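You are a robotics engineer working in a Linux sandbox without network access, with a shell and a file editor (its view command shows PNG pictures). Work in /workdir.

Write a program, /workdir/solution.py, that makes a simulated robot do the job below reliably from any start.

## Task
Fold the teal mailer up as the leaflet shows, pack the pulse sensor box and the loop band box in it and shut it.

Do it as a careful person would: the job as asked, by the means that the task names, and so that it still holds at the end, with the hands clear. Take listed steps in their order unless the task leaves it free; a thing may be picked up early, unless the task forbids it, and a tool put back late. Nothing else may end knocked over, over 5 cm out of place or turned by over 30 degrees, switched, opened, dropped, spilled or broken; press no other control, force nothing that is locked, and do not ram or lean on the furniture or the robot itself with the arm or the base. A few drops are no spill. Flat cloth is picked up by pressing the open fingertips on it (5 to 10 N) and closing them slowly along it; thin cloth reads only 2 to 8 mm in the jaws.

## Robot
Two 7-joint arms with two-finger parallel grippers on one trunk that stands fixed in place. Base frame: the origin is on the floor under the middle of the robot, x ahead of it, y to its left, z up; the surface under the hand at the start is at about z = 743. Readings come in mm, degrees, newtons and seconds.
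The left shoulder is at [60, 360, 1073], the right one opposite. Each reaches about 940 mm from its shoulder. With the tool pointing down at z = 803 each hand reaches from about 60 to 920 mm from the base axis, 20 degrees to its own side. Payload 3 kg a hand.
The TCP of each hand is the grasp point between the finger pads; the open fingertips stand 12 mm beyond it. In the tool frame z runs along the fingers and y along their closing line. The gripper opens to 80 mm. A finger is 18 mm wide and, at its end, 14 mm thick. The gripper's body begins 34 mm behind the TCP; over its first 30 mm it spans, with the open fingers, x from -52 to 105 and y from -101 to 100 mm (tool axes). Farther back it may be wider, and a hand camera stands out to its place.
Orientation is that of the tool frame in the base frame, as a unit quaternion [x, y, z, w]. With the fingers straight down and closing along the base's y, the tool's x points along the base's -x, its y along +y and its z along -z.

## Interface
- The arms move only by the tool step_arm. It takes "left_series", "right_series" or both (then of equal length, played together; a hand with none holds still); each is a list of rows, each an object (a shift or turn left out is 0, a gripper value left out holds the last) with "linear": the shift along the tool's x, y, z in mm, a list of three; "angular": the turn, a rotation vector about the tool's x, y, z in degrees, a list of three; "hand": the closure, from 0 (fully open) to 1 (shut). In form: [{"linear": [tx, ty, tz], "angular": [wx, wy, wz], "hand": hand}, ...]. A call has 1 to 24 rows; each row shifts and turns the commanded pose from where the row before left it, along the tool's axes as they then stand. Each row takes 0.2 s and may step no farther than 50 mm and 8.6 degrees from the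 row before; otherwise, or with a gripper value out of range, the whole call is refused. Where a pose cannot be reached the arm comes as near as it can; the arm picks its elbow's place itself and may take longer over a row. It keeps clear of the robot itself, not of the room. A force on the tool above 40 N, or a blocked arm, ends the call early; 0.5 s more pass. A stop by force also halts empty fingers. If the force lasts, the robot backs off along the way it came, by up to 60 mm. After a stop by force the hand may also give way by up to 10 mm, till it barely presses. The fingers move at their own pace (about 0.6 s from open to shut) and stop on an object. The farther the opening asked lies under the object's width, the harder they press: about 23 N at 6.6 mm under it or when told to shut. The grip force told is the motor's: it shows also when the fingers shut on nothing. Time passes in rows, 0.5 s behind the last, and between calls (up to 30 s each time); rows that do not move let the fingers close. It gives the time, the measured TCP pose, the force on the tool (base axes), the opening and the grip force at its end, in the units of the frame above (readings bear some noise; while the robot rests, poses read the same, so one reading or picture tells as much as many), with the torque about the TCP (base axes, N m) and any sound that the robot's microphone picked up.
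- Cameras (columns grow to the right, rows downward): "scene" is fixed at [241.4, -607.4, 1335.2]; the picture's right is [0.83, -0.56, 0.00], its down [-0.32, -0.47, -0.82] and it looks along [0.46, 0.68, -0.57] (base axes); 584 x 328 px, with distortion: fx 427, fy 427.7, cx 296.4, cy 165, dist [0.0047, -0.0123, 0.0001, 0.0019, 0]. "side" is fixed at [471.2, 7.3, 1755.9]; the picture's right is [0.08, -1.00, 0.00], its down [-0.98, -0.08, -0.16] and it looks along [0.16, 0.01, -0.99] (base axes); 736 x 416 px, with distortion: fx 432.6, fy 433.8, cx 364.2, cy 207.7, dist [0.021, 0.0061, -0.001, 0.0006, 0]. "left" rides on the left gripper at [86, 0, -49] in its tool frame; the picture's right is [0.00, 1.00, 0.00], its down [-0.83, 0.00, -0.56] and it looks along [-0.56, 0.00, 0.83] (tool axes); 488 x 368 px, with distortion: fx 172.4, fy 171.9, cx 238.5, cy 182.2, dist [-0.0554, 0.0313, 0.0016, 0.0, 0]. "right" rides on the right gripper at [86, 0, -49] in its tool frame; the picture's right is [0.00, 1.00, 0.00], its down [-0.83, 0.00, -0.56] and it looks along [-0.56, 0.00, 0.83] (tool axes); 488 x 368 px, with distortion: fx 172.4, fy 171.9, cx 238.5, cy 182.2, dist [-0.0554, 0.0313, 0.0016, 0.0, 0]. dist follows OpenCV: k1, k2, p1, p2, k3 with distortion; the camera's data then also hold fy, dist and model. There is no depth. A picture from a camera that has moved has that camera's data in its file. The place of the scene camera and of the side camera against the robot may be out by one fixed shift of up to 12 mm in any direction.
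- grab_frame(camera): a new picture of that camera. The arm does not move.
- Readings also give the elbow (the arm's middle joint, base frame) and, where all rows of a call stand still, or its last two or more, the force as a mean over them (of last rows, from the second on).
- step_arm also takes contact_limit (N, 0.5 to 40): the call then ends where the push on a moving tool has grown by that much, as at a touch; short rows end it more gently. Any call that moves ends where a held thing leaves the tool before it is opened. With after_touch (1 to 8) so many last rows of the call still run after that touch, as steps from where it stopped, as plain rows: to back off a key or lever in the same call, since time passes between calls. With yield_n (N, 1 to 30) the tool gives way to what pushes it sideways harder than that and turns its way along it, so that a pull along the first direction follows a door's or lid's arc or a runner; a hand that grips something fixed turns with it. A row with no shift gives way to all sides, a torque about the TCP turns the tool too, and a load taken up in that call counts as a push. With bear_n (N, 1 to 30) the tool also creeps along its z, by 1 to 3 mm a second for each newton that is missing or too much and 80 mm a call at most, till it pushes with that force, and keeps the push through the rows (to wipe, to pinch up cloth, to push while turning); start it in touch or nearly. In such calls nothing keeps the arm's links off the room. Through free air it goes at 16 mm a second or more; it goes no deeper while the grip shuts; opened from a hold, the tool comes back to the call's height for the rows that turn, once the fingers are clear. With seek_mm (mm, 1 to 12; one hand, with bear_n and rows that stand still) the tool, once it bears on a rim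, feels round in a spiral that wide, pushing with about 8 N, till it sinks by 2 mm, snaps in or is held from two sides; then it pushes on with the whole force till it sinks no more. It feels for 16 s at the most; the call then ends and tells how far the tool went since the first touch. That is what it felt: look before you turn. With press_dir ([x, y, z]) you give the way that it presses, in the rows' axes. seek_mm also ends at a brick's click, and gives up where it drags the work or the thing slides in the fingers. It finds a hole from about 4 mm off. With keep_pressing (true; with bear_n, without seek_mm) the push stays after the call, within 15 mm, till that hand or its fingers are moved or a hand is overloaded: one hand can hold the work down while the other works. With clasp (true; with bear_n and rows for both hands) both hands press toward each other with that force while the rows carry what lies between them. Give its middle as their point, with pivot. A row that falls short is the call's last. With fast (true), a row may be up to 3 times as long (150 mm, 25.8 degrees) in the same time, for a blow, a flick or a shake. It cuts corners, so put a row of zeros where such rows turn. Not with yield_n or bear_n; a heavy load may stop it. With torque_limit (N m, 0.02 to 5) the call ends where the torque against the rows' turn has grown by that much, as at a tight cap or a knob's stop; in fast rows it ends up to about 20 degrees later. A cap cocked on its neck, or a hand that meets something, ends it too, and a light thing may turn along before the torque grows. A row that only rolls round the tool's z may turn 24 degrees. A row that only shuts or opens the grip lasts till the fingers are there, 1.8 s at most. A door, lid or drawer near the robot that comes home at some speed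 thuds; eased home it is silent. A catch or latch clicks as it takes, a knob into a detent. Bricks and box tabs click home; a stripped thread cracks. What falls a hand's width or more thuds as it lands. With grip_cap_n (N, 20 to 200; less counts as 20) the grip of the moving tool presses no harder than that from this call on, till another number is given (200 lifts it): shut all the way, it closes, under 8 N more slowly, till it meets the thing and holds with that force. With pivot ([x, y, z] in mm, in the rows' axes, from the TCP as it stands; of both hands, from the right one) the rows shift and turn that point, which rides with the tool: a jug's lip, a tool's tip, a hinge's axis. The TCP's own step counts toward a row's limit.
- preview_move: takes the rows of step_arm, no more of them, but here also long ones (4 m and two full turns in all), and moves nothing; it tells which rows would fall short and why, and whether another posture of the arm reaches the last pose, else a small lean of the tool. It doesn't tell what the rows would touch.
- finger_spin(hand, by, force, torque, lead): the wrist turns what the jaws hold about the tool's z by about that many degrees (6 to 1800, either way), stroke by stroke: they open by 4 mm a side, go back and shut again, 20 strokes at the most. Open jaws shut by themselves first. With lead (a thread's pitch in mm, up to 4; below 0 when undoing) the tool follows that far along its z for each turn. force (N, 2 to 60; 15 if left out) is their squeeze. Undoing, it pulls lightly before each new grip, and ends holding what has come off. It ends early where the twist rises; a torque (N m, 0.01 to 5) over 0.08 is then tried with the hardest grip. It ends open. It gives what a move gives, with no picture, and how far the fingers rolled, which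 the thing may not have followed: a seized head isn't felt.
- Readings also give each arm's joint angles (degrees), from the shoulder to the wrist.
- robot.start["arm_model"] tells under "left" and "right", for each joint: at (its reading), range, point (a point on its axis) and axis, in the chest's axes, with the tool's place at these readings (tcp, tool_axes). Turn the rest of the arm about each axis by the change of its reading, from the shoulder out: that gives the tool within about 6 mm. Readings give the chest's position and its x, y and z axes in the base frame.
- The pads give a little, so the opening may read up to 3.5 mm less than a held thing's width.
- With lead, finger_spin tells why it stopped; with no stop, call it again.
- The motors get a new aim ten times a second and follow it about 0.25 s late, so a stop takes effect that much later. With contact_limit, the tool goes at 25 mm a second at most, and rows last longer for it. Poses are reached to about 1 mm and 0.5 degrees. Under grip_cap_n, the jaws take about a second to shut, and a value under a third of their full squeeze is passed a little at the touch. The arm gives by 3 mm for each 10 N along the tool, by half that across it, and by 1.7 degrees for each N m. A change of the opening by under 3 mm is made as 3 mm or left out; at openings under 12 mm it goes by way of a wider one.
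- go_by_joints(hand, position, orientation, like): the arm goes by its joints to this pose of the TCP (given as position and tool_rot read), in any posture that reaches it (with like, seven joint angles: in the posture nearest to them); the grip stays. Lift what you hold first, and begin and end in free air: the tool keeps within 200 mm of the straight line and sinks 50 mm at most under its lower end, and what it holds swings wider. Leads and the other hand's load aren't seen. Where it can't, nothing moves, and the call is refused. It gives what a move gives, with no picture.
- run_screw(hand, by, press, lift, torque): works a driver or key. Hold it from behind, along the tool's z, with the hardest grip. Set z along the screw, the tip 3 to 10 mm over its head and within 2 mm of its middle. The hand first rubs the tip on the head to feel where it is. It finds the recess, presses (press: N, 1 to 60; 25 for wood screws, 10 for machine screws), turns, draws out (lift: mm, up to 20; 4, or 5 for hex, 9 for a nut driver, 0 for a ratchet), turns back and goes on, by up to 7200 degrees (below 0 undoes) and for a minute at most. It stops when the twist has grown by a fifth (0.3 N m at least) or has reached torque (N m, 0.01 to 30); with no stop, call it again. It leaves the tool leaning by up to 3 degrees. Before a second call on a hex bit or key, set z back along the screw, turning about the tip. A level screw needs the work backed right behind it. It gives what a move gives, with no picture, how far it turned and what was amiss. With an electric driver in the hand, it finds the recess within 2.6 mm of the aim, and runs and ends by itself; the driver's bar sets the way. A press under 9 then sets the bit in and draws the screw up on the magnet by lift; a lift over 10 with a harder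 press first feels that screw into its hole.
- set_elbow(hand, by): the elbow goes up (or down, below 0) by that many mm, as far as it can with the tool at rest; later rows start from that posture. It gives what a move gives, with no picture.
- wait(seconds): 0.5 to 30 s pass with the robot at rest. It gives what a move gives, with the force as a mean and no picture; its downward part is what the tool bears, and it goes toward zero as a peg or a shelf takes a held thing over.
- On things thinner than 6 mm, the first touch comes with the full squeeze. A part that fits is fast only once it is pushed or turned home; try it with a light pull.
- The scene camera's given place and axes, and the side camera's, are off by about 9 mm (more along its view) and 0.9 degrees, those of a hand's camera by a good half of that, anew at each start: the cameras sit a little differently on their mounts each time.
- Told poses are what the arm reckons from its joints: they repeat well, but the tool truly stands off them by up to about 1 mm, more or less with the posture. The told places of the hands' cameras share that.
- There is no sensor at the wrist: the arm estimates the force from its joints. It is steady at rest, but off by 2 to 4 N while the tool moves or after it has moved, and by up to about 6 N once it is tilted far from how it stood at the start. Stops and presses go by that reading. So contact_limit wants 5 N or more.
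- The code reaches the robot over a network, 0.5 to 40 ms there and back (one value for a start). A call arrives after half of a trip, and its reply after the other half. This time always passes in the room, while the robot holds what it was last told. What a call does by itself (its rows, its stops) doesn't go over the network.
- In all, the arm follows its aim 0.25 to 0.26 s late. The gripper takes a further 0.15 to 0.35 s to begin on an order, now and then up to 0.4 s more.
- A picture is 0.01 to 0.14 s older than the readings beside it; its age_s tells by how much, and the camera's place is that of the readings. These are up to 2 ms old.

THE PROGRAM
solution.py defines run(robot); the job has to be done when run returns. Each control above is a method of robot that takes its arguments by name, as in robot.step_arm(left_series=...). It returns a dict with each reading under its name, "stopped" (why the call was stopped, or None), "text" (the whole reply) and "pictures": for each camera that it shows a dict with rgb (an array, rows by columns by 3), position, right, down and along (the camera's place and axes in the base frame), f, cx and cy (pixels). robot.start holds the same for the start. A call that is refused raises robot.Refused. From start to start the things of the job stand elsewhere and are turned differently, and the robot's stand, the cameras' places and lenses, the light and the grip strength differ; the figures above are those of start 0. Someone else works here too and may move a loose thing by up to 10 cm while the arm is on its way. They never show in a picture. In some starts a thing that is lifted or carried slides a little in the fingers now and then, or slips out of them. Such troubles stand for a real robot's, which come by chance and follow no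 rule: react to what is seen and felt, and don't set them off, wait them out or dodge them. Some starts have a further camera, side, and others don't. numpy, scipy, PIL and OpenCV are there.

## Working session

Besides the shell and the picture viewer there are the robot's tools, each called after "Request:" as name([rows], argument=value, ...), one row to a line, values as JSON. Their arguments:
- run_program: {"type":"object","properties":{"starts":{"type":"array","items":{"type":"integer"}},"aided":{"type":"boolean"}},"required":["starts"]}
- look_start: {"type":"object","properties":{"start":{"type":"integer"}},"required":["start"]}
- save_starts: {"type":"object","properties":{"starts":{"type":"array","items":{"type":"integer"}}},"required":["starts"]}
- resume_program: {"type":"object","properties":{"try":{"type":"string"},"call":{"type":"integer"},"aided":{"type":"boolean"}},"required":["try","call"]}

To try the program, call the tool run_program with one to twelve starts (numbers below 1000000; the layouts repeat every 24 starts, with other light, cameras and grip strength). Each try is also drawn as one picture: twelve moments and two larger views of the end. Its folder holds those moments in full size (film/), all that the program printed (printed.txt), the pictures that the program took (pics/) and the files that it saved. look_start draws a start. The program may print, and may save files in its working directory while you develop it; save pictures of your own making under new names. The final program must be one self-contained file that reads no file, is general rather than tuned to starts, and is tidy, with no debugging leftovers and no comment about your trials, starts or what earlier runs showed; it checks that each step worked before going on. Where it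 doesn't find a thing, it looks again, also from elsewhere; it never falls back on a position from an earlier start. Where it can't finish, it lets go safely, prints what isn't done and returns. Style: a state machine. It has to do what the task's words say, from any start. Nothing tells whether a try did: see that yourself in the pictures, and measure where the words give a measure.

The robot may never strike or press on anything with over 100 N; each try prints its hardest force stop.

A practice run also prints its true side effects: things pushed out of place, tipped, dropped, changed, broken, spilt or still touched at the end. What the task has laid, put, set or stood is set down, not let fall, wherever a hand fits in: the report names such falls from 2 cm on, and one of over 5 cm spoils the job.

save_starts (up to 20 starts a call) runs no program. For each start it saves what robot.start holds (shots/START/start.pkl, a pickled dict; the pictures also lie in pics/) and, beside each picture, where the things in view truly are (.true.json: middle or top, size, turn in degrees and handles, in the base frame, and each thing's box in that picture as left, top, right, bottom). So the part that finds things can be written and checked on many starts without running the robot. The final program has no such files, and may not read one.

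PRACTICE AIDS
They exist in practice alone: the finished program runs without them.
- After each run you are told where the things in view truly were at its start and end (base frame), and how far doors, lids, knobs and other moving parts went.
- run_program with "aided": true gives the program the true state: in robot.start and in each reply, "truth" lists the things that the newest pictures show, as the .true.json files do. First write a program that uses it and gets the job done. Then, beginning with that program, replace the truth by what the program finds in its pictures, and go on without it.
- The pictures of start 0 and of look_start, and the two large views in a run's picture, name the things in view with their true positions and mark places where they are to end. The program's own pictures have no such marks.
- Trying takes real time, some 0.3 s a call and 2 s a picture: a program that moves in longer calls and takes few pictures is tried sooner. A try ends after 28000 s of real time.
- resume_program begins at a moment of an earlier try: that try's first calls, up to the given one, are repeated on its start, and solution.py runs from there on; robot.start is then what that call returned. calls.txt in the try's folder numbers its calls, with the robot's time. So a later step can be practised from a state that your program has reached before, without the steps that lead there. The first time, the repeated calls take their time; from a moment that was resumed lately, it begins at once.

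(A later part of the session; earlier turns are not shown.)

```bash
cd /workdir && ls dev && wc -l dev/*.py
```

```text
cam.py
chk.py
core.py
dbg.py
dry.py
e1.py
e2.py
e3.py
eyes.py
geo.py
handv.py
job.py
job_v1.py
log
m.py
mk
model.py
mont.py
o2.py
ortho.py
rep
sum.py
tops.py
tops2.py
trace.py
tri.py
up.py
x1.py
x2.py
x3.py
xlib.py
   12 dev/cam.py
   26 dev/chk.py
  194 dev/core.py
   78 dev/dbg.py
   58 dev/dry.py
   29 dev/e1.py
   48 dev/e2.py
   15 dev/e3.py
   43 dev/eyes.py
   20 dev/geo.py
   17 dev/handv.py
  540 dev/job.py
  477 dev/job_v1.py
   15 dev/m.py
   66 dev/model.py
   12 dev/mont.py
   13 dev/o2.py
   19 dev/ortho.py
   11 dev/sum.py
   14 dev/tops.py
   14 dev/tops2.py
   10 dev/trace.py
   10 dev/tri.py
    4 dev/up.py
   15 dev/x1.py
   13 dev/x2.py
    9 dev/x3.py
   66 dev/xlib.py
 1848 total
```

```bash
cd /workdir && cat dev/core.py dev/model.py dev/eyes.py
```

```text
"""Fold the teal mailer, pack the two small boxes in it and shut it.

Lengths are in mm and angles in degrees. Most poses are given in the mailer's
frame: the origin lies on the table under the middle of its floor, u points to
its right, v toward its lid and w up.
"""
import re
from collections import namedtuple

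import cv2
import numpy as np
from scipy.optimize import least_squares
from scipy.spatial.transform import Rotation

HANDS = ('left', 'right')
HAND = {-1: 'left', 1: 'right'}
SIDE = {'left': -1, 'right': 1}
TIP = 12.5          # fingertip beyond the TCP
FINGER = 13.5       # thickness of a fingertip
HALF_FINGER = 8.5   # half of its width
WIDE = 80.0

Pose = namedtuple('Pose', 'p R opening', defaults=[None])


class Trouble(Exception):
    """A step did not go as it should."""


def cos(degrees):
    return np.cos(np.radians(degrees))


def sin(degrees):
    return np.sin(np.radians(degrees))


def wrap(degrees, period=360):
    return (degrees + period / 2) % period - period / 2


def heading(vector):
    return np.degrees(np.arctan2(vector[1], vector[0]))


def rot(axis, degrees):
    return cv2.Rodrigues(np.array(axis, float) * np.radians(degrees))[0]


def tool(camera, lean=0, toward=0):
    """Fingers down with the camera at a heading, then leant toward a heading."""
    down = rot([0, 0, 1], camera) @ np.diag([1., -1, -1])
    return rot([-sin(toward), cos(toward), 0], lean) @ down


def between(first, last, count):
    return np.linspace(first, last, count + 1)[1:]


def step(start, end):
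    """The shift and the turn from one pose to another, in the axes of the first."""
    return (end.p - start.p) @ start.R, Rotation.from_matrix(start.R.T @ end.R).as_rotvec(degrees=True)


def blend(starts, ends, count):
    """So many even rows from one pose of each hand to another."""
    steps = {hand: step(starts[hand], end) for hand, end in ends.items()}
    return [{hand: Pose(starts[hand].p + starts[hand].R @ shift * part, starts[hand].R @ rot(twist, part),
                        ends[hand].opening) for hand, (shift, twist) in steps.items()}
            for part in between(0, 1, max(1, int(np.ceil(count - 1e-6))))]


def lowest(pose, opening):
    """The height of the lowest corner of a hand."""
    corners = [(x * HALF_FINGER, y * (opening / 2 + FINGER), TIP) for x in (-1, 1) for y in (-1, 1)]
    corners += [(x * 21, y * 102, -40) for x in (-1, 1) for y in (-1, 1)] + [(-52, 0, -44), (95, 0, -50)]
    return pose.p[2] + min(corners @ pose.R[2])


class Frame:
    """A level frame on the table, in which poses of the hands are given."""

    def __init__(self, x, y, z, yaw=0):
        self.origin = np.array([x, y, z], float)
        self.yaw = yaw
        self.R = rot([0, 0, 1], yaw)

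    def world(self, points):
        return self.origin + np.asarray(points, float) @ self.R.T

    def local(self, points):
        return (np.asarray(points, float) - self.origin) @ self.R

    def pose(self, place, R, spot=(0, 0, TIP), opening=None):
        """The pose that brings a spot of the tool to a place of this frame."""
        return Pose(self.world(np.array(place, float) - R @ spot), self.R @ R, opening)


def mirrored(frame, pose):
    """The left hand's counterpart of a pose of the right hand."""
    flip = frame.R @ np.diag([-1., 1, 1]) @ frame.R.T
    return Pose(frame.origin + flip @ (pose.p - frame.origin), flip @ pose.R @ np.diag([1., -1, 1]), pose.opening)


class Arms:
    """Moves the hands along waypoints."""

    def __init__(self, robot):
        self.robot = robot
        self.reply = robot.start
        self.table = 755
        self.clicks = 0
        self.aim = {hand: self.pose(hand) for hand in HANDS}

    def pose(self, hand):
        R = Rotation.from_quat(self.reply[hand + '_tool_rot']).as_matrix()
        return Pose(np.array(self.reply[hand + '_position'], float), R)

    def spot(self, hand, spot=(0, 0, TIP)):
        p, R, _ = self.pose(hand)
        return p + R @ spot

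    def opening(self, hand):
        return self.reply[hand + '_gripper_width']

    def lag(self, hand):
        """How far the hand is held back from where it aims."""
        return self.pose(hand).p - self.aim[hand].p

    def shifted(self, hand, shift=(0, 0, 0), opening=None):
        return Pose(self.aim[hand].p + shift, self.aim[hand].R, opening)

    def rows(self, paths, speed, turn):
        """The poses of the hands for each row along the paths; near the table they sink slowly."""
        widest = {hand: max(self.opening(hand), *(pose.opening or 0 for pose in path)) for hand, path in paths.items()}
        rows = [self.aim]
        for k in range(max(map(len, paths.values()))):
            goals = {hand: path[min(k, len(path) - 1)] for hand, path in paths.items()}
            seconds = max(max(np.linalg.norm(step(rows[-1][hand], goal), axis=1) / (speed, turn))
                          for hand, goal in goals.items())
            for row in blend(rows[-1], goals, seconds / 0.2):
                heights = [[min(lowest(at[hand], widest[hand]), self.table + 25) for at in (rows[-1], row)] for hand in row]
                rows += blend(rows[-1], row, max(before - after for before, after in heights) / 5)
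        return rows[1:]

    def go(self, paths, speed=240, turn=42):
        """Play a pose or a list of poses for each hand named."""
        rows = self.rows({hand: [path] if isinstance(path, Pose) else path
                          for hand, path in paths.items()}, speed, turn)
        while rows:
            series = {hand: [] for hand in rows[0]}
            for row in rows[:24]:
                for hand, pose in row.items():
                    shift, twist = step(self.aim[hand], pose)
                    series[hand].append({'linear': shift.tolist(), 'angular': twist.tolist()})
                    if pose.opening is not None:
                        series[hand][-1]['hand'] = float(np.clip(1 - pose.opening / WIDE, 0, 1))
                self.aim.update(row)
            self.reply = self.robot.step_arm(**{hand + '_series': series[hand] for hand in series})
            self.clicks += str(self.reply.get('heard')).count('click')
            fault = self.reply['stopped'] or ('out of reach' in self.reply['text'] and 'out of reach')
            if not fault:
                rows = rows[24:]
                continue
            wanted, self.aim = self.aim, {hand: self.pose(hand) for hand in HANDS}
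            # Card that slides out from between the fingers ends the call, but is no reason to stop.
            slid = re.search(r'row (\d+).*left the tool', fault)
            if not slid:
                raise Trouble(f'a move ended early: {fault}')
            rows = [{**wanted, **row} for row in rows[min(int(slid[1]), len(rows)) - 1:]]
            rows[:1] = self.rows({hand: [pose] for hand, pose in rows[0].items()}, 15, turn)

    def fly(self, paths, speed=240):
        """Go through poses in free air, waiting at each for the fingers, and count on from where the hands truly are."""
        paths = {hand: [path] if isinstance(path, Pose) else path for hand, path in paths.items()}
        openings = {hand: self.opening(hand) for hand in paths}
        padded = {hand: [] for hand in paths}
        for k in range(max(map(len, paths.values()))):
            goals = {hand: path[min(k, len(path) - 1)] for hand, path in paths.items()}
            wanted = {hand: openings[hand] if goal.opening is None else goal.opening for hand, goal in goals.items()}
            moving = any(abs(wanted[hand] - openings[hand]) > 3 for hand in paths)
            openings = wanted
            for hand, goal in goals.items():
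                padded[hand] += [goal] * (5 if moving else 1)
        self.go(padded, speed)
        self.aim.update({hand: self.pose(hand) for hand in paths})

    def grip(self, hand, opening):
        self.go({hand: self.shifted(hand, opening=opening)})

    def wait(self, seconds):
        self.reply = self.robot.wait(seconds=seconds)


CARD = 3.0
WALL_V = 56.4       # creases of the front and back walls
LID_V = 117.8
TUCK_V = 227.4
END_V = 282.0
EAR_U = 95.0
WING_U = 87.0
SIDE_U = 98.2       # creases of a side flap: outer wall, wall top, inner wall
TOP_U = 159.3
INNER_U = 166.2
END_U = 225.0

BOXES = {'pulse sensor box': (80, 50, 18), 'loop band box': (90, 48, 17)}
EARS = (' front ear', ' back ear')

Panel = namedtuple('Panel', 'parent crease outward outline')


def cut_blank():
    """The flat blank; each panel follows the one that it hangs on."""
    def box(u0, u1, v0, v1):
        return [(u0, v0), (u1, v0), (u1, v1), (u0, v1)]

    def add(name, parent, crease, outward, outline, side=1):
        mirror = np.array([side, 1.])
        panels[name] = Panel(parent, np.append(crease * mirror, CARD / 2),
                             np.append(outward * mirror, 0), outline * mirror)

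    panels = {}
    corner = [(81, TUCK_V)] + [(61 + 20 * cos(a), END_V - 20 + 20 * sin(a)) for a in (0, 30, 60, 90)]
    ear = np.array([(EAR_U, 59.5), (146, 59.5), (146, 100), (121, 115.5), (EAR_U, 115.5)])
    wing = [(WING_U, 121), (121, 145), (137.5, 168), (137.5, 202), (WING_U, 219)]
    add('floor', None, (0, 0), (0, 0), box(-SIDE_U, SIDE_U, -WALL_V, WALL_V))
    add('front wall', 'floor', (0, -WALL_V), (0, -1), box(-EAR_U, EAR_U, -117.3, -WALL_V))
    add('back wall', 'floor', (0, WALL_V), (0, 1), box(-EAR_U, EAR_U, WALL_V, LID_V))
    add('lid', 'back wall', (0, LID_V), (0, 1), box(-WING_U, WING_U, LID_V, TUCK_V))
    add('tuck flap', 'lid', (0, TUCK_V), (0, 1), corner + [(-u, v) for u, v in corner[::-1]])
    for side, name in HAND.items():
        add(name + ' front ear', 'front wall', (EAR_U, 0), (1, 0), ear * (1, -1), side)
        add(name + ' back ear', 'back wall', (EAR_U, 0), (1, 0), ear, side)
        add(name + ' lid wing', 'lid', (WING_U, 0), (1, 0), wing, side)
        add(name + ' outer wall', 'floor', (SIDE_U, 0), (1, 0), box(SIDE_U, TOP_U, -WALL_V, WALL_V), side)
        add(name + ' wall top', name + ' outer wall', (TOP_U, 0), (1, 0), box(TOP_U, INNER_U, -52, 52), side)
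        add(name + ' inner wall', name + ' wall top', (INNER_U, 0), (1, 0), box(INNER_U, END_U, -50, 50), side)
    return panels


PANELS = cut_blank()


def fold(angles):
    """For each panel, the turn and shift that take it from the flat blank to its place."""
    places = {None: (np.eye(3), np.zeros(3))}
    for name, panel in PANELS.items():
        R, t = places[panel.parent]
        turn = rot([panel.outward[1], -panel.outward[0], 0], angles.get(name, 0))
        places[name] = R @ turn, t + R @ (panel.crease - turn @ panel.crease)
    return places


def place_on(name, angles, point):
    """Where a point of the flat blank lies when the creases have these angles."""
    R, t = fold(angles)[name]
    return R @ point + t


class View:
    """A picture with its camera."""

    def __init__(self, picture):
        self.rgb = np.ascontiguousarray(picture['rgb'], np.uint8)
        self.position = np.array(picture['position'], float)
        self.axes = np.array([picture[key] for key in ('right', 'down', 'along')], float)
        self.lens = np.array([[picture['f'], 0, picture['cx']],
                              [0, picture.get('fy', picture['f']), picture['cy']], [0, 0, 1]])
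        self.dist = np.array(picture.get('dist', np.zeros(5)), float)

    def pixels(self, points):
        d = (points - self.position) @ self.axes.T
        depth = np.maximum(d[..., 2], 1e-3)
        x, y = d[..., 0] / depth, d[..., 1] / depth
        k1, k2, p1, p2, k3 = self.dist
        r2 = x * x + y * y
        gain = 1 + r2 * (k1 + r2 * (k2 + r2 * k3))
        bent = np.stack([x * gain + 2 * p1 * x * y + p2 * (r2 + 2 * x * x),
                         y * gain + 2 * p2 * x * y + p1 * (r2 + 2 * y * y)], -1)
        return np.where((r2 < 3.5)[..., None], bent * np.diag(self.lens)[:2] + self.lens[:2, 2], -99)

    def sample(self, image, grid):
        return cv2.remap(image, self.pixels(grid).astype(np.float32), None, cv2.INTER_LINEAR)


def table_edge(views, z):
    xs, ys = np.arange(300, 900, 2.), np.arange(-500, 501, 5.)
    grid = np.stack(np.broadcast_arrays(xs[:, None], ys, z), -1)
    votes = 0
    for view in views:
        top = cv2.GaussianBlur(view.sample(view.rgb, grid).astype(np.float32), (0, 0), 1)
        r, g, b = np.moveaxis(np.log(top + 4), -1, 0)
        warm = (r - b > 0.15) & (r > 4)
        ref = [np.median(c[150:][warm[150:]]) for c in (r - g, g - b, g)]
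        table = (abs(r - g - ref[0]) < .08) & (abs(g - b - ref[1]) < .1) & (abs(g - ref[2]) < .35)
        off = ~table & (g - r < .25) & (top.sum(-1) > 0)
        votes = votes + (np.roll(table, -2, 0) & np.roll(table, -6, 0) & np.roll(off, 2, 0) & np.roll(off, 6, 0))
    votes = cv2.GaussianBlur(votes.astype(np.float32), (0, 0), 1)
    return max((votes[np.round((x + k * ys - 300) / 2).astype(int), np.arange(len(ys))].sum(), x, k)
               for x in range(380, 640) for k in np.arange(-.15, .15, .005))[1:]
```

```bash
cd /workdir && sed -n 1,420p dev/job.py
```

```text
MIDDLE = np.array([0, 45, 0.])  # the flat blank lies within BLANK_RADIUS of this point
BLANK_RADIUS = 245
DRAG_SPOTS = [((-193, 0), (193, 0)), ((0, -87), (0, 255)), ((-120, -85), (110, 182)), ((120, -85), (-110, 182))]
HEEL = (-HALF_FINGER, 0, TIP)   # the lowest corner of a fingertip when the camera leans upward
SET_TIME = 25                   # seconds for which an over-bent crease is held
OTHER = {'left': 'right', 'right': 'left'}


def pad(finger, opening):
    """The lower edge of a finger's pad; finger is its side along the tool's y."""
    return 0, finger * opening / 2, TIP


def nail(finger, opening):
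    """The lower edge of a finger's back."""
    return 0, finger * (opening / 2 + FINGER), TIP


class Job:
    """The states of the job. Each looks whether its goal is reached and then names the next
    state; otherwise it works toward the goal and names itself, so that the work is checked."""

    def __init__(self, robot):
        self.robot = robot
        self.arms = Arms(robot)
        self.go, self.fly = self.arms.go, self.arms.fly
        self.room = Frame(0, 0, 740)
        self.frame = None
        self.angles = dict.fromkeys(PANELS, 0.)
        self.edge = None
        self.seen_at = None
        self.latched = set()
        self.packed = set()

    # Places and postures

    def edge_x(self, y):
        return self.edge[0] + self.edge[1] * y

    def work_frame(self, depth=85, y=-70):
        """A frame that is square to the table's edge, this far behind it."""
        return Frame(self.edge_x(y) + depth, y, self.room.origin[2], -90 - np.degrees(np.arctan(self.edge[1])))

    def each(self, path, hands=HANDS, frame=None):
        """A path of the right hand, for that hand, mirrored for the left one, or both."""
        path = [path] if isinstance(path, Pose) else path
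        return {hand: [pose if hand == 'right' else mirrored(frame or self.frame, pose) for pose in path]
                for hand in hands}

    def rise(self, height, hands=HANDS):
        self.go({hand: self.arms.shifted(hand, [0, 0, max(0, height - self.room.local(self.arms.aim[hand].p)[2])])
                 for hand in hands})

    def stand_by(self, hands=HANDS):
        frame = self.work_frame(y=np.clip(self.frame.origin[1], -170, 30))
        self.fly(self.each(frame.pose([260, -40, 130], tool(-120, 20, 0), opening=WIDE), hands, frame))

    def retreat(self):
        """Get the hands clear after a move has gone wrong."""
        self.fly({hand: self.arms.shifted(hand, opening=min(WIDE, self.arms.opening(hand) + 15)) for hand in HANDS})
        self.go({hand: self.arms.shifted(hand, -60 * self.arms.aim[hand].R[:, 2]) for hand in HANDS}, speed=60)
        self.rise(260)

    # Seeing

    def view(self, camera):
        return View(self.robot.grab_frame(camera=camera)['pictures'][camera])

    def look(self, *parts):
        """Find the mailer and the angles of its creases anew; the parts named may have moved far."""
        if self.seen_at != self.arms.reply['clock']:
            self.stand_by()
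            frame = self.work_frame(y=np.clip(self.frame.origin[1], -170, 30))
            self.fly(self.each(frame.pose([215, -70, 160], tool(160, 75, -20)), frame=frame))
            self.arms.wait(0.5)
            self.views = [self.view(hand) for hand in HANDS]
            self.seen_at = self.arms.reply['clock']
        self.measure(parts)

    # Holding

    def hold_flap(self, hand, u, opening, depth):
        """Press a flat side flap down with both fingertips."""
        def press(w):
            return self.frame.pose([u, 0, w], tool(180, 38, 0), HEEL, opening)
        self.fly(self.each([self.frame.pose([230, 0, 70], tool(180, 38, 0), HEEL, opening), press(30), press(8)], [hand]))
        self.go(self.each(press(-depth), [hand]), speed=8)

    def hold_floor(self, hand, u, twist=0):
        """Press the floor down; twisted, the hand's body also props both walls from inside."""
        def press(w, twist=0, v=0):
            return self.frame.pose([u, v, w], tool(-90 - twist), opening=WIDE)
        self.fly(self.each([press(90, v=-40), press(75), press(9), press(8, twist)], [hand]))
        self.go(self.each(press(-1.5, twist), [hand]), speed=8)

    def hold_side(self, hand):
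        """Take a finished side wall between the fingers and press it on the table."""
        def clamp(w, opening):
            return self.frame.pose([95, -34, w], tool(-90, 14, -90), opening=opening)
        self.stand_by([hand])
        self.fly(self.each([clamp(85, 40), clamp(34, 40), clamp(34, 0)], [hand]))
        self.go(self.each(clamp(27, 0), [hand]), speed=10)

    def pick_box(self, hand, name):
        """Take a box by the upper half of its long sides, a little toward the camera from its middle."""
        def grasp(w):
            return {hand: Frame(*box.origin, wrap(box.yaw, 180)).pose([-8, 0, w], tool(180), opening=WIDE)}
        box = self.find_box(name)
        self.stand_by([hand])
        self.fly(grasp(110))
        self.view(hand)
        box = self.find_box(name)
        self.fly(grasp(40))
        self.view(hand)
        box = self.find_box(name)
        self.go(grasp(30))
        self.go(grasp(8), speed=50)
        self.arms.grip(hand, BOXES[name][1] - 5)
        self.arms.wait(0.5)
        self.rise(50, [hand])
        if self.arms.reply[hand + '_grip_force'] < 5:
            raise Trouble(f'the {name} is not in the hand')

    # Getting ready

    def survey(self):
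        views = []
        for x, y, w, camera in ((700, 190, 260, 180), (600, 280, 280, 255)):
            self.go({hand: self.room.pose([x, -side * y, w], tool(-side * camera, 28, 180 - side * camera), opening=WIDE)
                     for hand, side in SIDE.items()})
            self.arms.wait(0.5)
            views += [self.view(hand) for hand in HANDS]
        self.measure(())
        self.edge = table_edge(views, self.room.origin[2])
        return 'clear_space'

    def clear_space(self):
        """Put the boxes aside if they lie where the blank or the hands have to go."""
        start, end = self.frame.world(MIDDLE), self.work_frame().world(MIDDLE)
        for name in BOXES:
            box = self.find_box(name)
            if min(np.linalg.norm(p - box.origin) for p in np.linspace(start, end, 9)) > BLANK_RADIUS + 110:
                continue
            side = 1 if box.origin[1] < start[1] else -1
            y = min(max(-side * start[1], -side * end[1]) + BLANK_RADIUS + 150, 580) * -side
            spot = Frame(self.edge_x(y) + 110, y, self.room.origin[2])
            if np.linalg.norm(spot.origin - box.origin) < 40:
                continue
            hand = HAND[side]
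            self.pick_box(hand, name)
            self.go({hand: [spot.pose([-8, 0, w], tool(180)) for w in (38, 8)]})
            self.arms.grip(hand, WIDE)
            self.rise(110, [hand])
            self.view(hand)
            self.stand_by([hand])
            return 'clear_space'
        return 'arrange'

    def plan_drag(self):
        """Spots to press on and the frames to drag the blank through."""
        now, goal = self.frame, self.work_frame()
        wanted = wrap(goal.yaw - now.yaw)
        stage = goal.world(MIDDLE) + [35, 0, 0]
        plans = []
        for pair in DRAG_SPOTS:
            spots = sorted((np.append(spot, 0.) for spot in pair), key=lambda spot: -now.world(spot)[1])
            slant = heading(now.R @ (spots[0] - spots[1])) - 90
            turn = np.clip(slant + wanted, -42, 42) - slant
            route = [Frame(*(stage - rot([0, 0, 1], yaw) @ MIDDLE), yaw)
                     for yaw in now.yaw + np.linspace(0, turn, 2 + int(abs(turn) / 10))]
            if abs(wanted) < 15:
                route = []
            if pair is DRAG_SPOTS[0] and abs(turn - wanted) < 1:
                route.append(goal)
            inside = min(p[0] - self.edge_x(p[1]) for p in now.world(spots))
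            if route:
                plans.append((abs(turn - wanted) + 3 * max(0, abs(slant) - 48) + 5 * max(0, 22 - inside)
                              + 3 * max(0, now.world(spots)[:, 0].max() - 735) - 10 * (route[-1] is goal), spots, route))
        return min(plans, key=lambda plan: plan[0])[1:]

    def drag(self, spots, route):
        """Press on two spots of the blank and slide it through the frames of a route."""
        def poses(frames, w):
            return {hand: [self.room.pose([*frame.world(spot)[:2], w], tool(side * 115, 20, -side * 65), HEEL, 10)
                           for frame in frames] for (hand, side), spot in zip(SIDE.items(), spots)}
        self.fly(poses([self.frame], 50))
        self.fly(poses([self.frame], 9), speed=100)
        self.go(poses([self.frame], 0), speed=8)
        self.go(poses(route, 0), speed=40)
        self.rise(80)

    def arrange(self):
        """Lay the blank square, with its front wall partly over the table's edge."""
        self.look()
        goal = self.work_frame()
        miss = goal.local(self.frame.origin)
        if abs(miss[0]) < 30 and abs(miss[1]) < 7 and abs(wrap(self.frame.yaw - goal.yaw)) < 3:
            return 'raise_back'
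        self.drag(*self.plan_drag())
        return 'arrange'

    # Front and back walls

    def behind_lid(self, angle, out=0):
        """The right hand's outer finger under the side edge of the tuck flap."""
        place = place_on('back wall', {'back wall': angle}, (81 + out, 248, 0))
        swing = np.interp(self.frame.world(place)[0], (790, 890), (0, -24))
        return self.frame.pose(place, tool(swing - 90, 55, swing), (HALF_FINGER, -WIDE / 2, TIP - 20), WIDE)

    def raise_back(self):
        """Tip the blank over the table's edge to get a finger under its far end, and lift that."""
        def seesaw(w):
            return self.frame.pose([-35, -108, w], tool(-90), HEEL, 0)

        self.look('back wall')
        if self.angles['back wall'] > 20:
            return 'raise_front'
        self.stand_by()
        self.fly({'left': [seesaw(60), seesaw(8)], 'right': [self.behind_lid(30, 28), self.behind_lid(12, 28)]})
        self.go({'left': seesaw(-5)}, speed=4)
        self.say('tilted')
        self.go({'right': self.behind_lid(12)}, speed=40)
        self.go({'left': seesaw(8)}, speed=10)
        self.rise(60, ['left'])
        self.hold_floor('left', 42)
        self.say('held')
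        self.go({'right': [self.behind_lid(a) for a in between(12, 80, 7)]}, speed=100)
        self.say('up')
        self.go({'right': [self.behind_lid(a) for a in between(80, 28, 5)] + [self.behind_lid(28, 90)]}, speed=120)
        self.rise(170)
        return 'raise_back'

    def raise_front(self):
        """Take the overhanging front wall loosely between the fingers and turn it up."""
        def fork(angle, opening, r=49):
            return self.frame.pose([20, -WALL_V - r * cos(angle), 1.5 + r * sin(angle)],
                                   tool(0, min(60, 70 - angle), -90), (0, 0, 0), opening)

        self.look('front wall')
        if self.angles['front wall'] > 35:
            return 'crease_front'
        self.hold_flap('left', 132, 60, 1.5)
        self.stand_by(['right'])
        self.fly({'right': [self.frame.pose([60, -150, 90], tool(0, 20, -90), opening=30), fork(0, 30, 90)]})
        self.go({'right': fork(0, 30)}, speed=60)
        self.go({'right': [fork(5, 22), fork(10, 13), fork(20, 13)]}, speed=30)
        self.go({'right': [fork(a, 13) for a in between(20, 105, 8)]}, speed=100)
        self.say('turned')
        self.go({'right': [fork(a, 24) for a in between(105, 55, 4)] + [fork(60, 24, 100)]}, speed=100)
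        self.rise(60)
        return 'raise_front'

    def press_crease(self, push):
        """Over-bend a wall and hold it there, so that it springs back to upright."""
        self.go({'right': [push(142), push(149)]}, speed=12)
        self.go({'right': [push(155), push(161)]}, speed=1.3)
        self.arms.wait(SET_TIME)
        self.say('held')

    def crease_front(self):
        def push(angle):
            return self.frame.pose(place_on('front wall', {'front wall': angle}, (20, -WALL_V - 50, 0)),
                                   tool(0), nail(-1, 0), 0)

        self.look('front wall')
        if self.angles['front wall'] > 85:
            return 'crease_back'
        self.hold_flap('left', 186, 72, 3)
        self.stand_by(['right'])
        self.fly({'right': [self.frame.pose([20, -118, w], tool(0), nail(-1, 0), 0) for w in (90, 30)]})
        self.go({'right': [push(a) for a in np.linspace(50, 135, 6)]}, speed=80)
        self.press_crease(push)
        self.go({'right': [push(a) for a in between(160, 80, 4)]}, speed=100)
        self.rise(110)
        return 'crease_front'

    def crease_back(self):
        def push(angle, r=50):
            u, aside, away = (np.interp(angle, (90, 112, 135), values) for values in
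                              ((72, 66, 53), (55, 55, 0), (0, 20, 20)))
            return self.frame.pose(place_on('back wall', {'back wall': angle}, (u, WALL_V + r, 0)),
                                   rot([1, 0, 0], -away) @ tool(-90, aside, 0), (HALF_FINGER, -WIDE / 2 - FINGER, TIP))

        self.look('back wall')
        if self.angles['back wall'] > 85:
            return 'bend_ears'
        self.hold_flap('left', 186, 72, 3)
        self.stand_by(['right'])
        start = self.angles['back wall'] - 7
        self.fly({'right': [self.behind_lid(start + 20, 110), self.behind_lid(start, 40), self.behind_lid(start)]})
        self.go({'right': [self.behind_lid(a) for a in between(start, 85, 7)]
                 + [push(a, 162) for a in np.linspace(95, 135, 6)]}, speed=100)
        self.go({'right': push(135)}, speed=50)
        self.say('slid')
        self.press_crease(push)
        self.go({'right': [push(135), self.frame.pose([0, 150, 70], tool(-90))]}, speed=80)
        self.go({'right': self.frame.pose([270, 150, 110], tool(-90))})
        self.rise(110)
        return 'crease_back'

    # Ears

    def ears_under(self, angle):
        """The hands on whose side an ear is not yet bent this far."""
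        self.look(*(hand + ear for hand in HANDS for ear in EARS))
        return [hand for hand in HANDS if min(self.angles[hand + ear] for ear in EARS) < angle]

    def bend_ears(self):
        """Sweep the ears of one side inward, one after the other."""
        def sweep(end, angle, out=0):
            v = WALL_V - 40 * sin(angle) + 1.5 * cos(angle)
            return self.frame.pose([EAR_U + 40 * cos(angle) + out, end * v, 37], tool(180, 62, 0),
                                   (HALF_FINGER, end * min(v, WIDE) / 2, TIP), min(v, WIDE))

        worker = self.ears_under(22)[:1]
        if not worker:
            return 'crease_ears'
        helper = OTHER[worker[0]]
        self.stand_by([helper])
        self.hold_floor(helper, 5, 26)
        for end in (-1, 1):
            self.fly(self.each([sweep(end, -55, 50), sweep(end, -55)], worker))
            self.go(self.each([sweep(end, a) for a in between(-55, 80, 6)], worker), speed=50)
            self.go(self.each(sweep(end, 70, 60), worker), speed=100)
            self.say('free')
        self.go(self.each([self.frame.pose([5, v, w], tool(-90 - twist))
                           for v, w, twist in ((0, 8, 26), (0, 9, 0), (-20, 30, 0), (-35, 100, 0))], [helper]))
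        self.rise(100)
        return 'bend_ears'

    def crease_ears(self):
        """Over-bend both ears of one side, then set the walls upright again."""
        def push(u, opening, w=36):
            return self.frame.pose([u, 0, w], tool(180, 69, 0), opening=opening)

        def nudge(end, u, v):
            return self.frame.pose([u, end * v, 36], tool(180 + end * 15, 69, end * 15), pad(end, WIDE), WIDE)

        worker = self.ears_under(70)[:1]
        if not worker:
            return 'raise_sides'
        self.hold_flap(OTHER[worker[0]], 186, 72, 1.5)
        self.fly(self.each([push(170, WIDE, 70), push(150, WIDE)], worker))
        self.go(self.each([push(128, WIDE), push(128, 60), push(120, 60), push(120, 44), push(95, 44)], worker), speed=40)
        self.go(self.each(push(68, 44), worker), speed=25)
        self.say('pushed')
        self.arms.wait(SET_TIME)
        self.go(self.each([push(68, 32), push(78, 32), push(78, 18), push(110, 18)], worker), speed=25)
        self.say('back')
        for end in (-1, 1):
            self.fly(self.each([nudge(end, 122, 68), nudge(end, 86, 68)], worker))
            self.go(self.each([nudge(end, 86, 55), nudge(end, 86, 64), nudge(end, 122, 64)], worker), speed=30)
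        self.go(self.each(push(170, WIDE, 70), worker))
        self.rise(70)
        return 'crease_ears'

    # Side walls

    def overhang_sides(self):
        """Push the flat side flaps by their far edges, till their front part is over the table's edge."""
        def behind(frame, v, w):
            return self.each(frame.pose([205, v, w], tool(180, 42, 0), (-HALF_FINGER, -FINGER, TIP), 0), frame=frame)
        goal = self.work_frame(12, self.frame.origin[1])
        self.fly(behind(self.frame, 62, 60))
        self.fly(behind(self.frame, 62, 6))
        self.go(behind(self.frame, 60, 0.6), speed=6)
        self.go(behind(self.frame, 50, 0.6), speed=15)
        self.go(behind(goal, 50, 0.6), speed=30)
        self.go(behind(goal, 56, 6), speed=30)
        self.rise(60)

    def raise_sides(self):
        """Squeeze the side flaps by their ends, carry the mailer back onto the table and bend them up."""
        def edge(angle, r, v=-35, up=0):
            return self.frame.pose([SIDE_U + r * cos(angle), v, r * sin(angle) - 6 + up], tool(-90, 12, 0), nail(1, 0), 0)

        self.look('left side', 'right side')
        if min(self.angles[hand + ' outer wall'] for hand in HANDS) > 10:
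            return 'roll_sides'
        if self.frame.origin[0] - self.edge_x(self.frame.origin[1]) > 20:
            self.overhang_sides()
            return 'raise_sides'
        self.stand_by()
        self.fly(self.each([edge(0, 140, up=70), edge(0, 140, up=18)]))
        self.go(self.each(edge(0, 139)), speed=8)
        self.go(self.each(edge(0, 125)), speed=10)
        self.say('squeezed')
        self.go(self.each([edge(3, 125), edge(7, 124.5)]), speed=8)
        self.go(self.each(edge(9, 124, 45)), speed=40)
        self.say('carried')
        self.go(self.each([edge(a, r, 45) for a, r in ((15, 123), (30, 119), (50, 117), (72, 115))]), speed=30)
        self.say('raised')
        self.go(self.each([edge(a, 121, 45) for a in (60, 45, 30)] + [edge(30, 150, 45)]), speed=100)
        return 'raise_sides'

    def roll_sides(self):
        """Stand the outer walls up and roll the inner walls over the ears."""
        def upright(angle, out=0):
            r = END_U - SIDE_U
            return self.frame.pose([SIDE_U + 3 + r * cos(angle) + out, 0, r * sin(angle) - 14], tool(-90), nail(1, WIDE), WIDE)

        def over(angle):
            angles = {'right outer wall': 90, 'right wall top': angle / 2, 'right inner wall': angle / 2}
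            return self.frame.pose(place_on('right inner wall', angles, (INNER_U + 46, 0, 0)),
                                   tool(-90, angle / 5, 0), nail(1, WIDE))

        self.look('left side', 'right side')
        if len(self.latched) == 2:
            return 'pack'
        self.stand_by()
        self.fly(self.each([upright(45, 50), upright(22, 15)]))
        self.go(self.each([upright(a) for a in np.linspace(25, 90, 5)]), speed=70)
        self.say('=upright')
        self.go(self.each([over(25), over(50), over(75), self.astride(56, 64, 70, 22)]), speed=30)
        self.say('level')
        self.go(self.each(self.astride(56, 64, 70, 40), ['left']))
        for hand in ('right', 'left'):
            self.latch(hand)
        return 'roll_sides'
```

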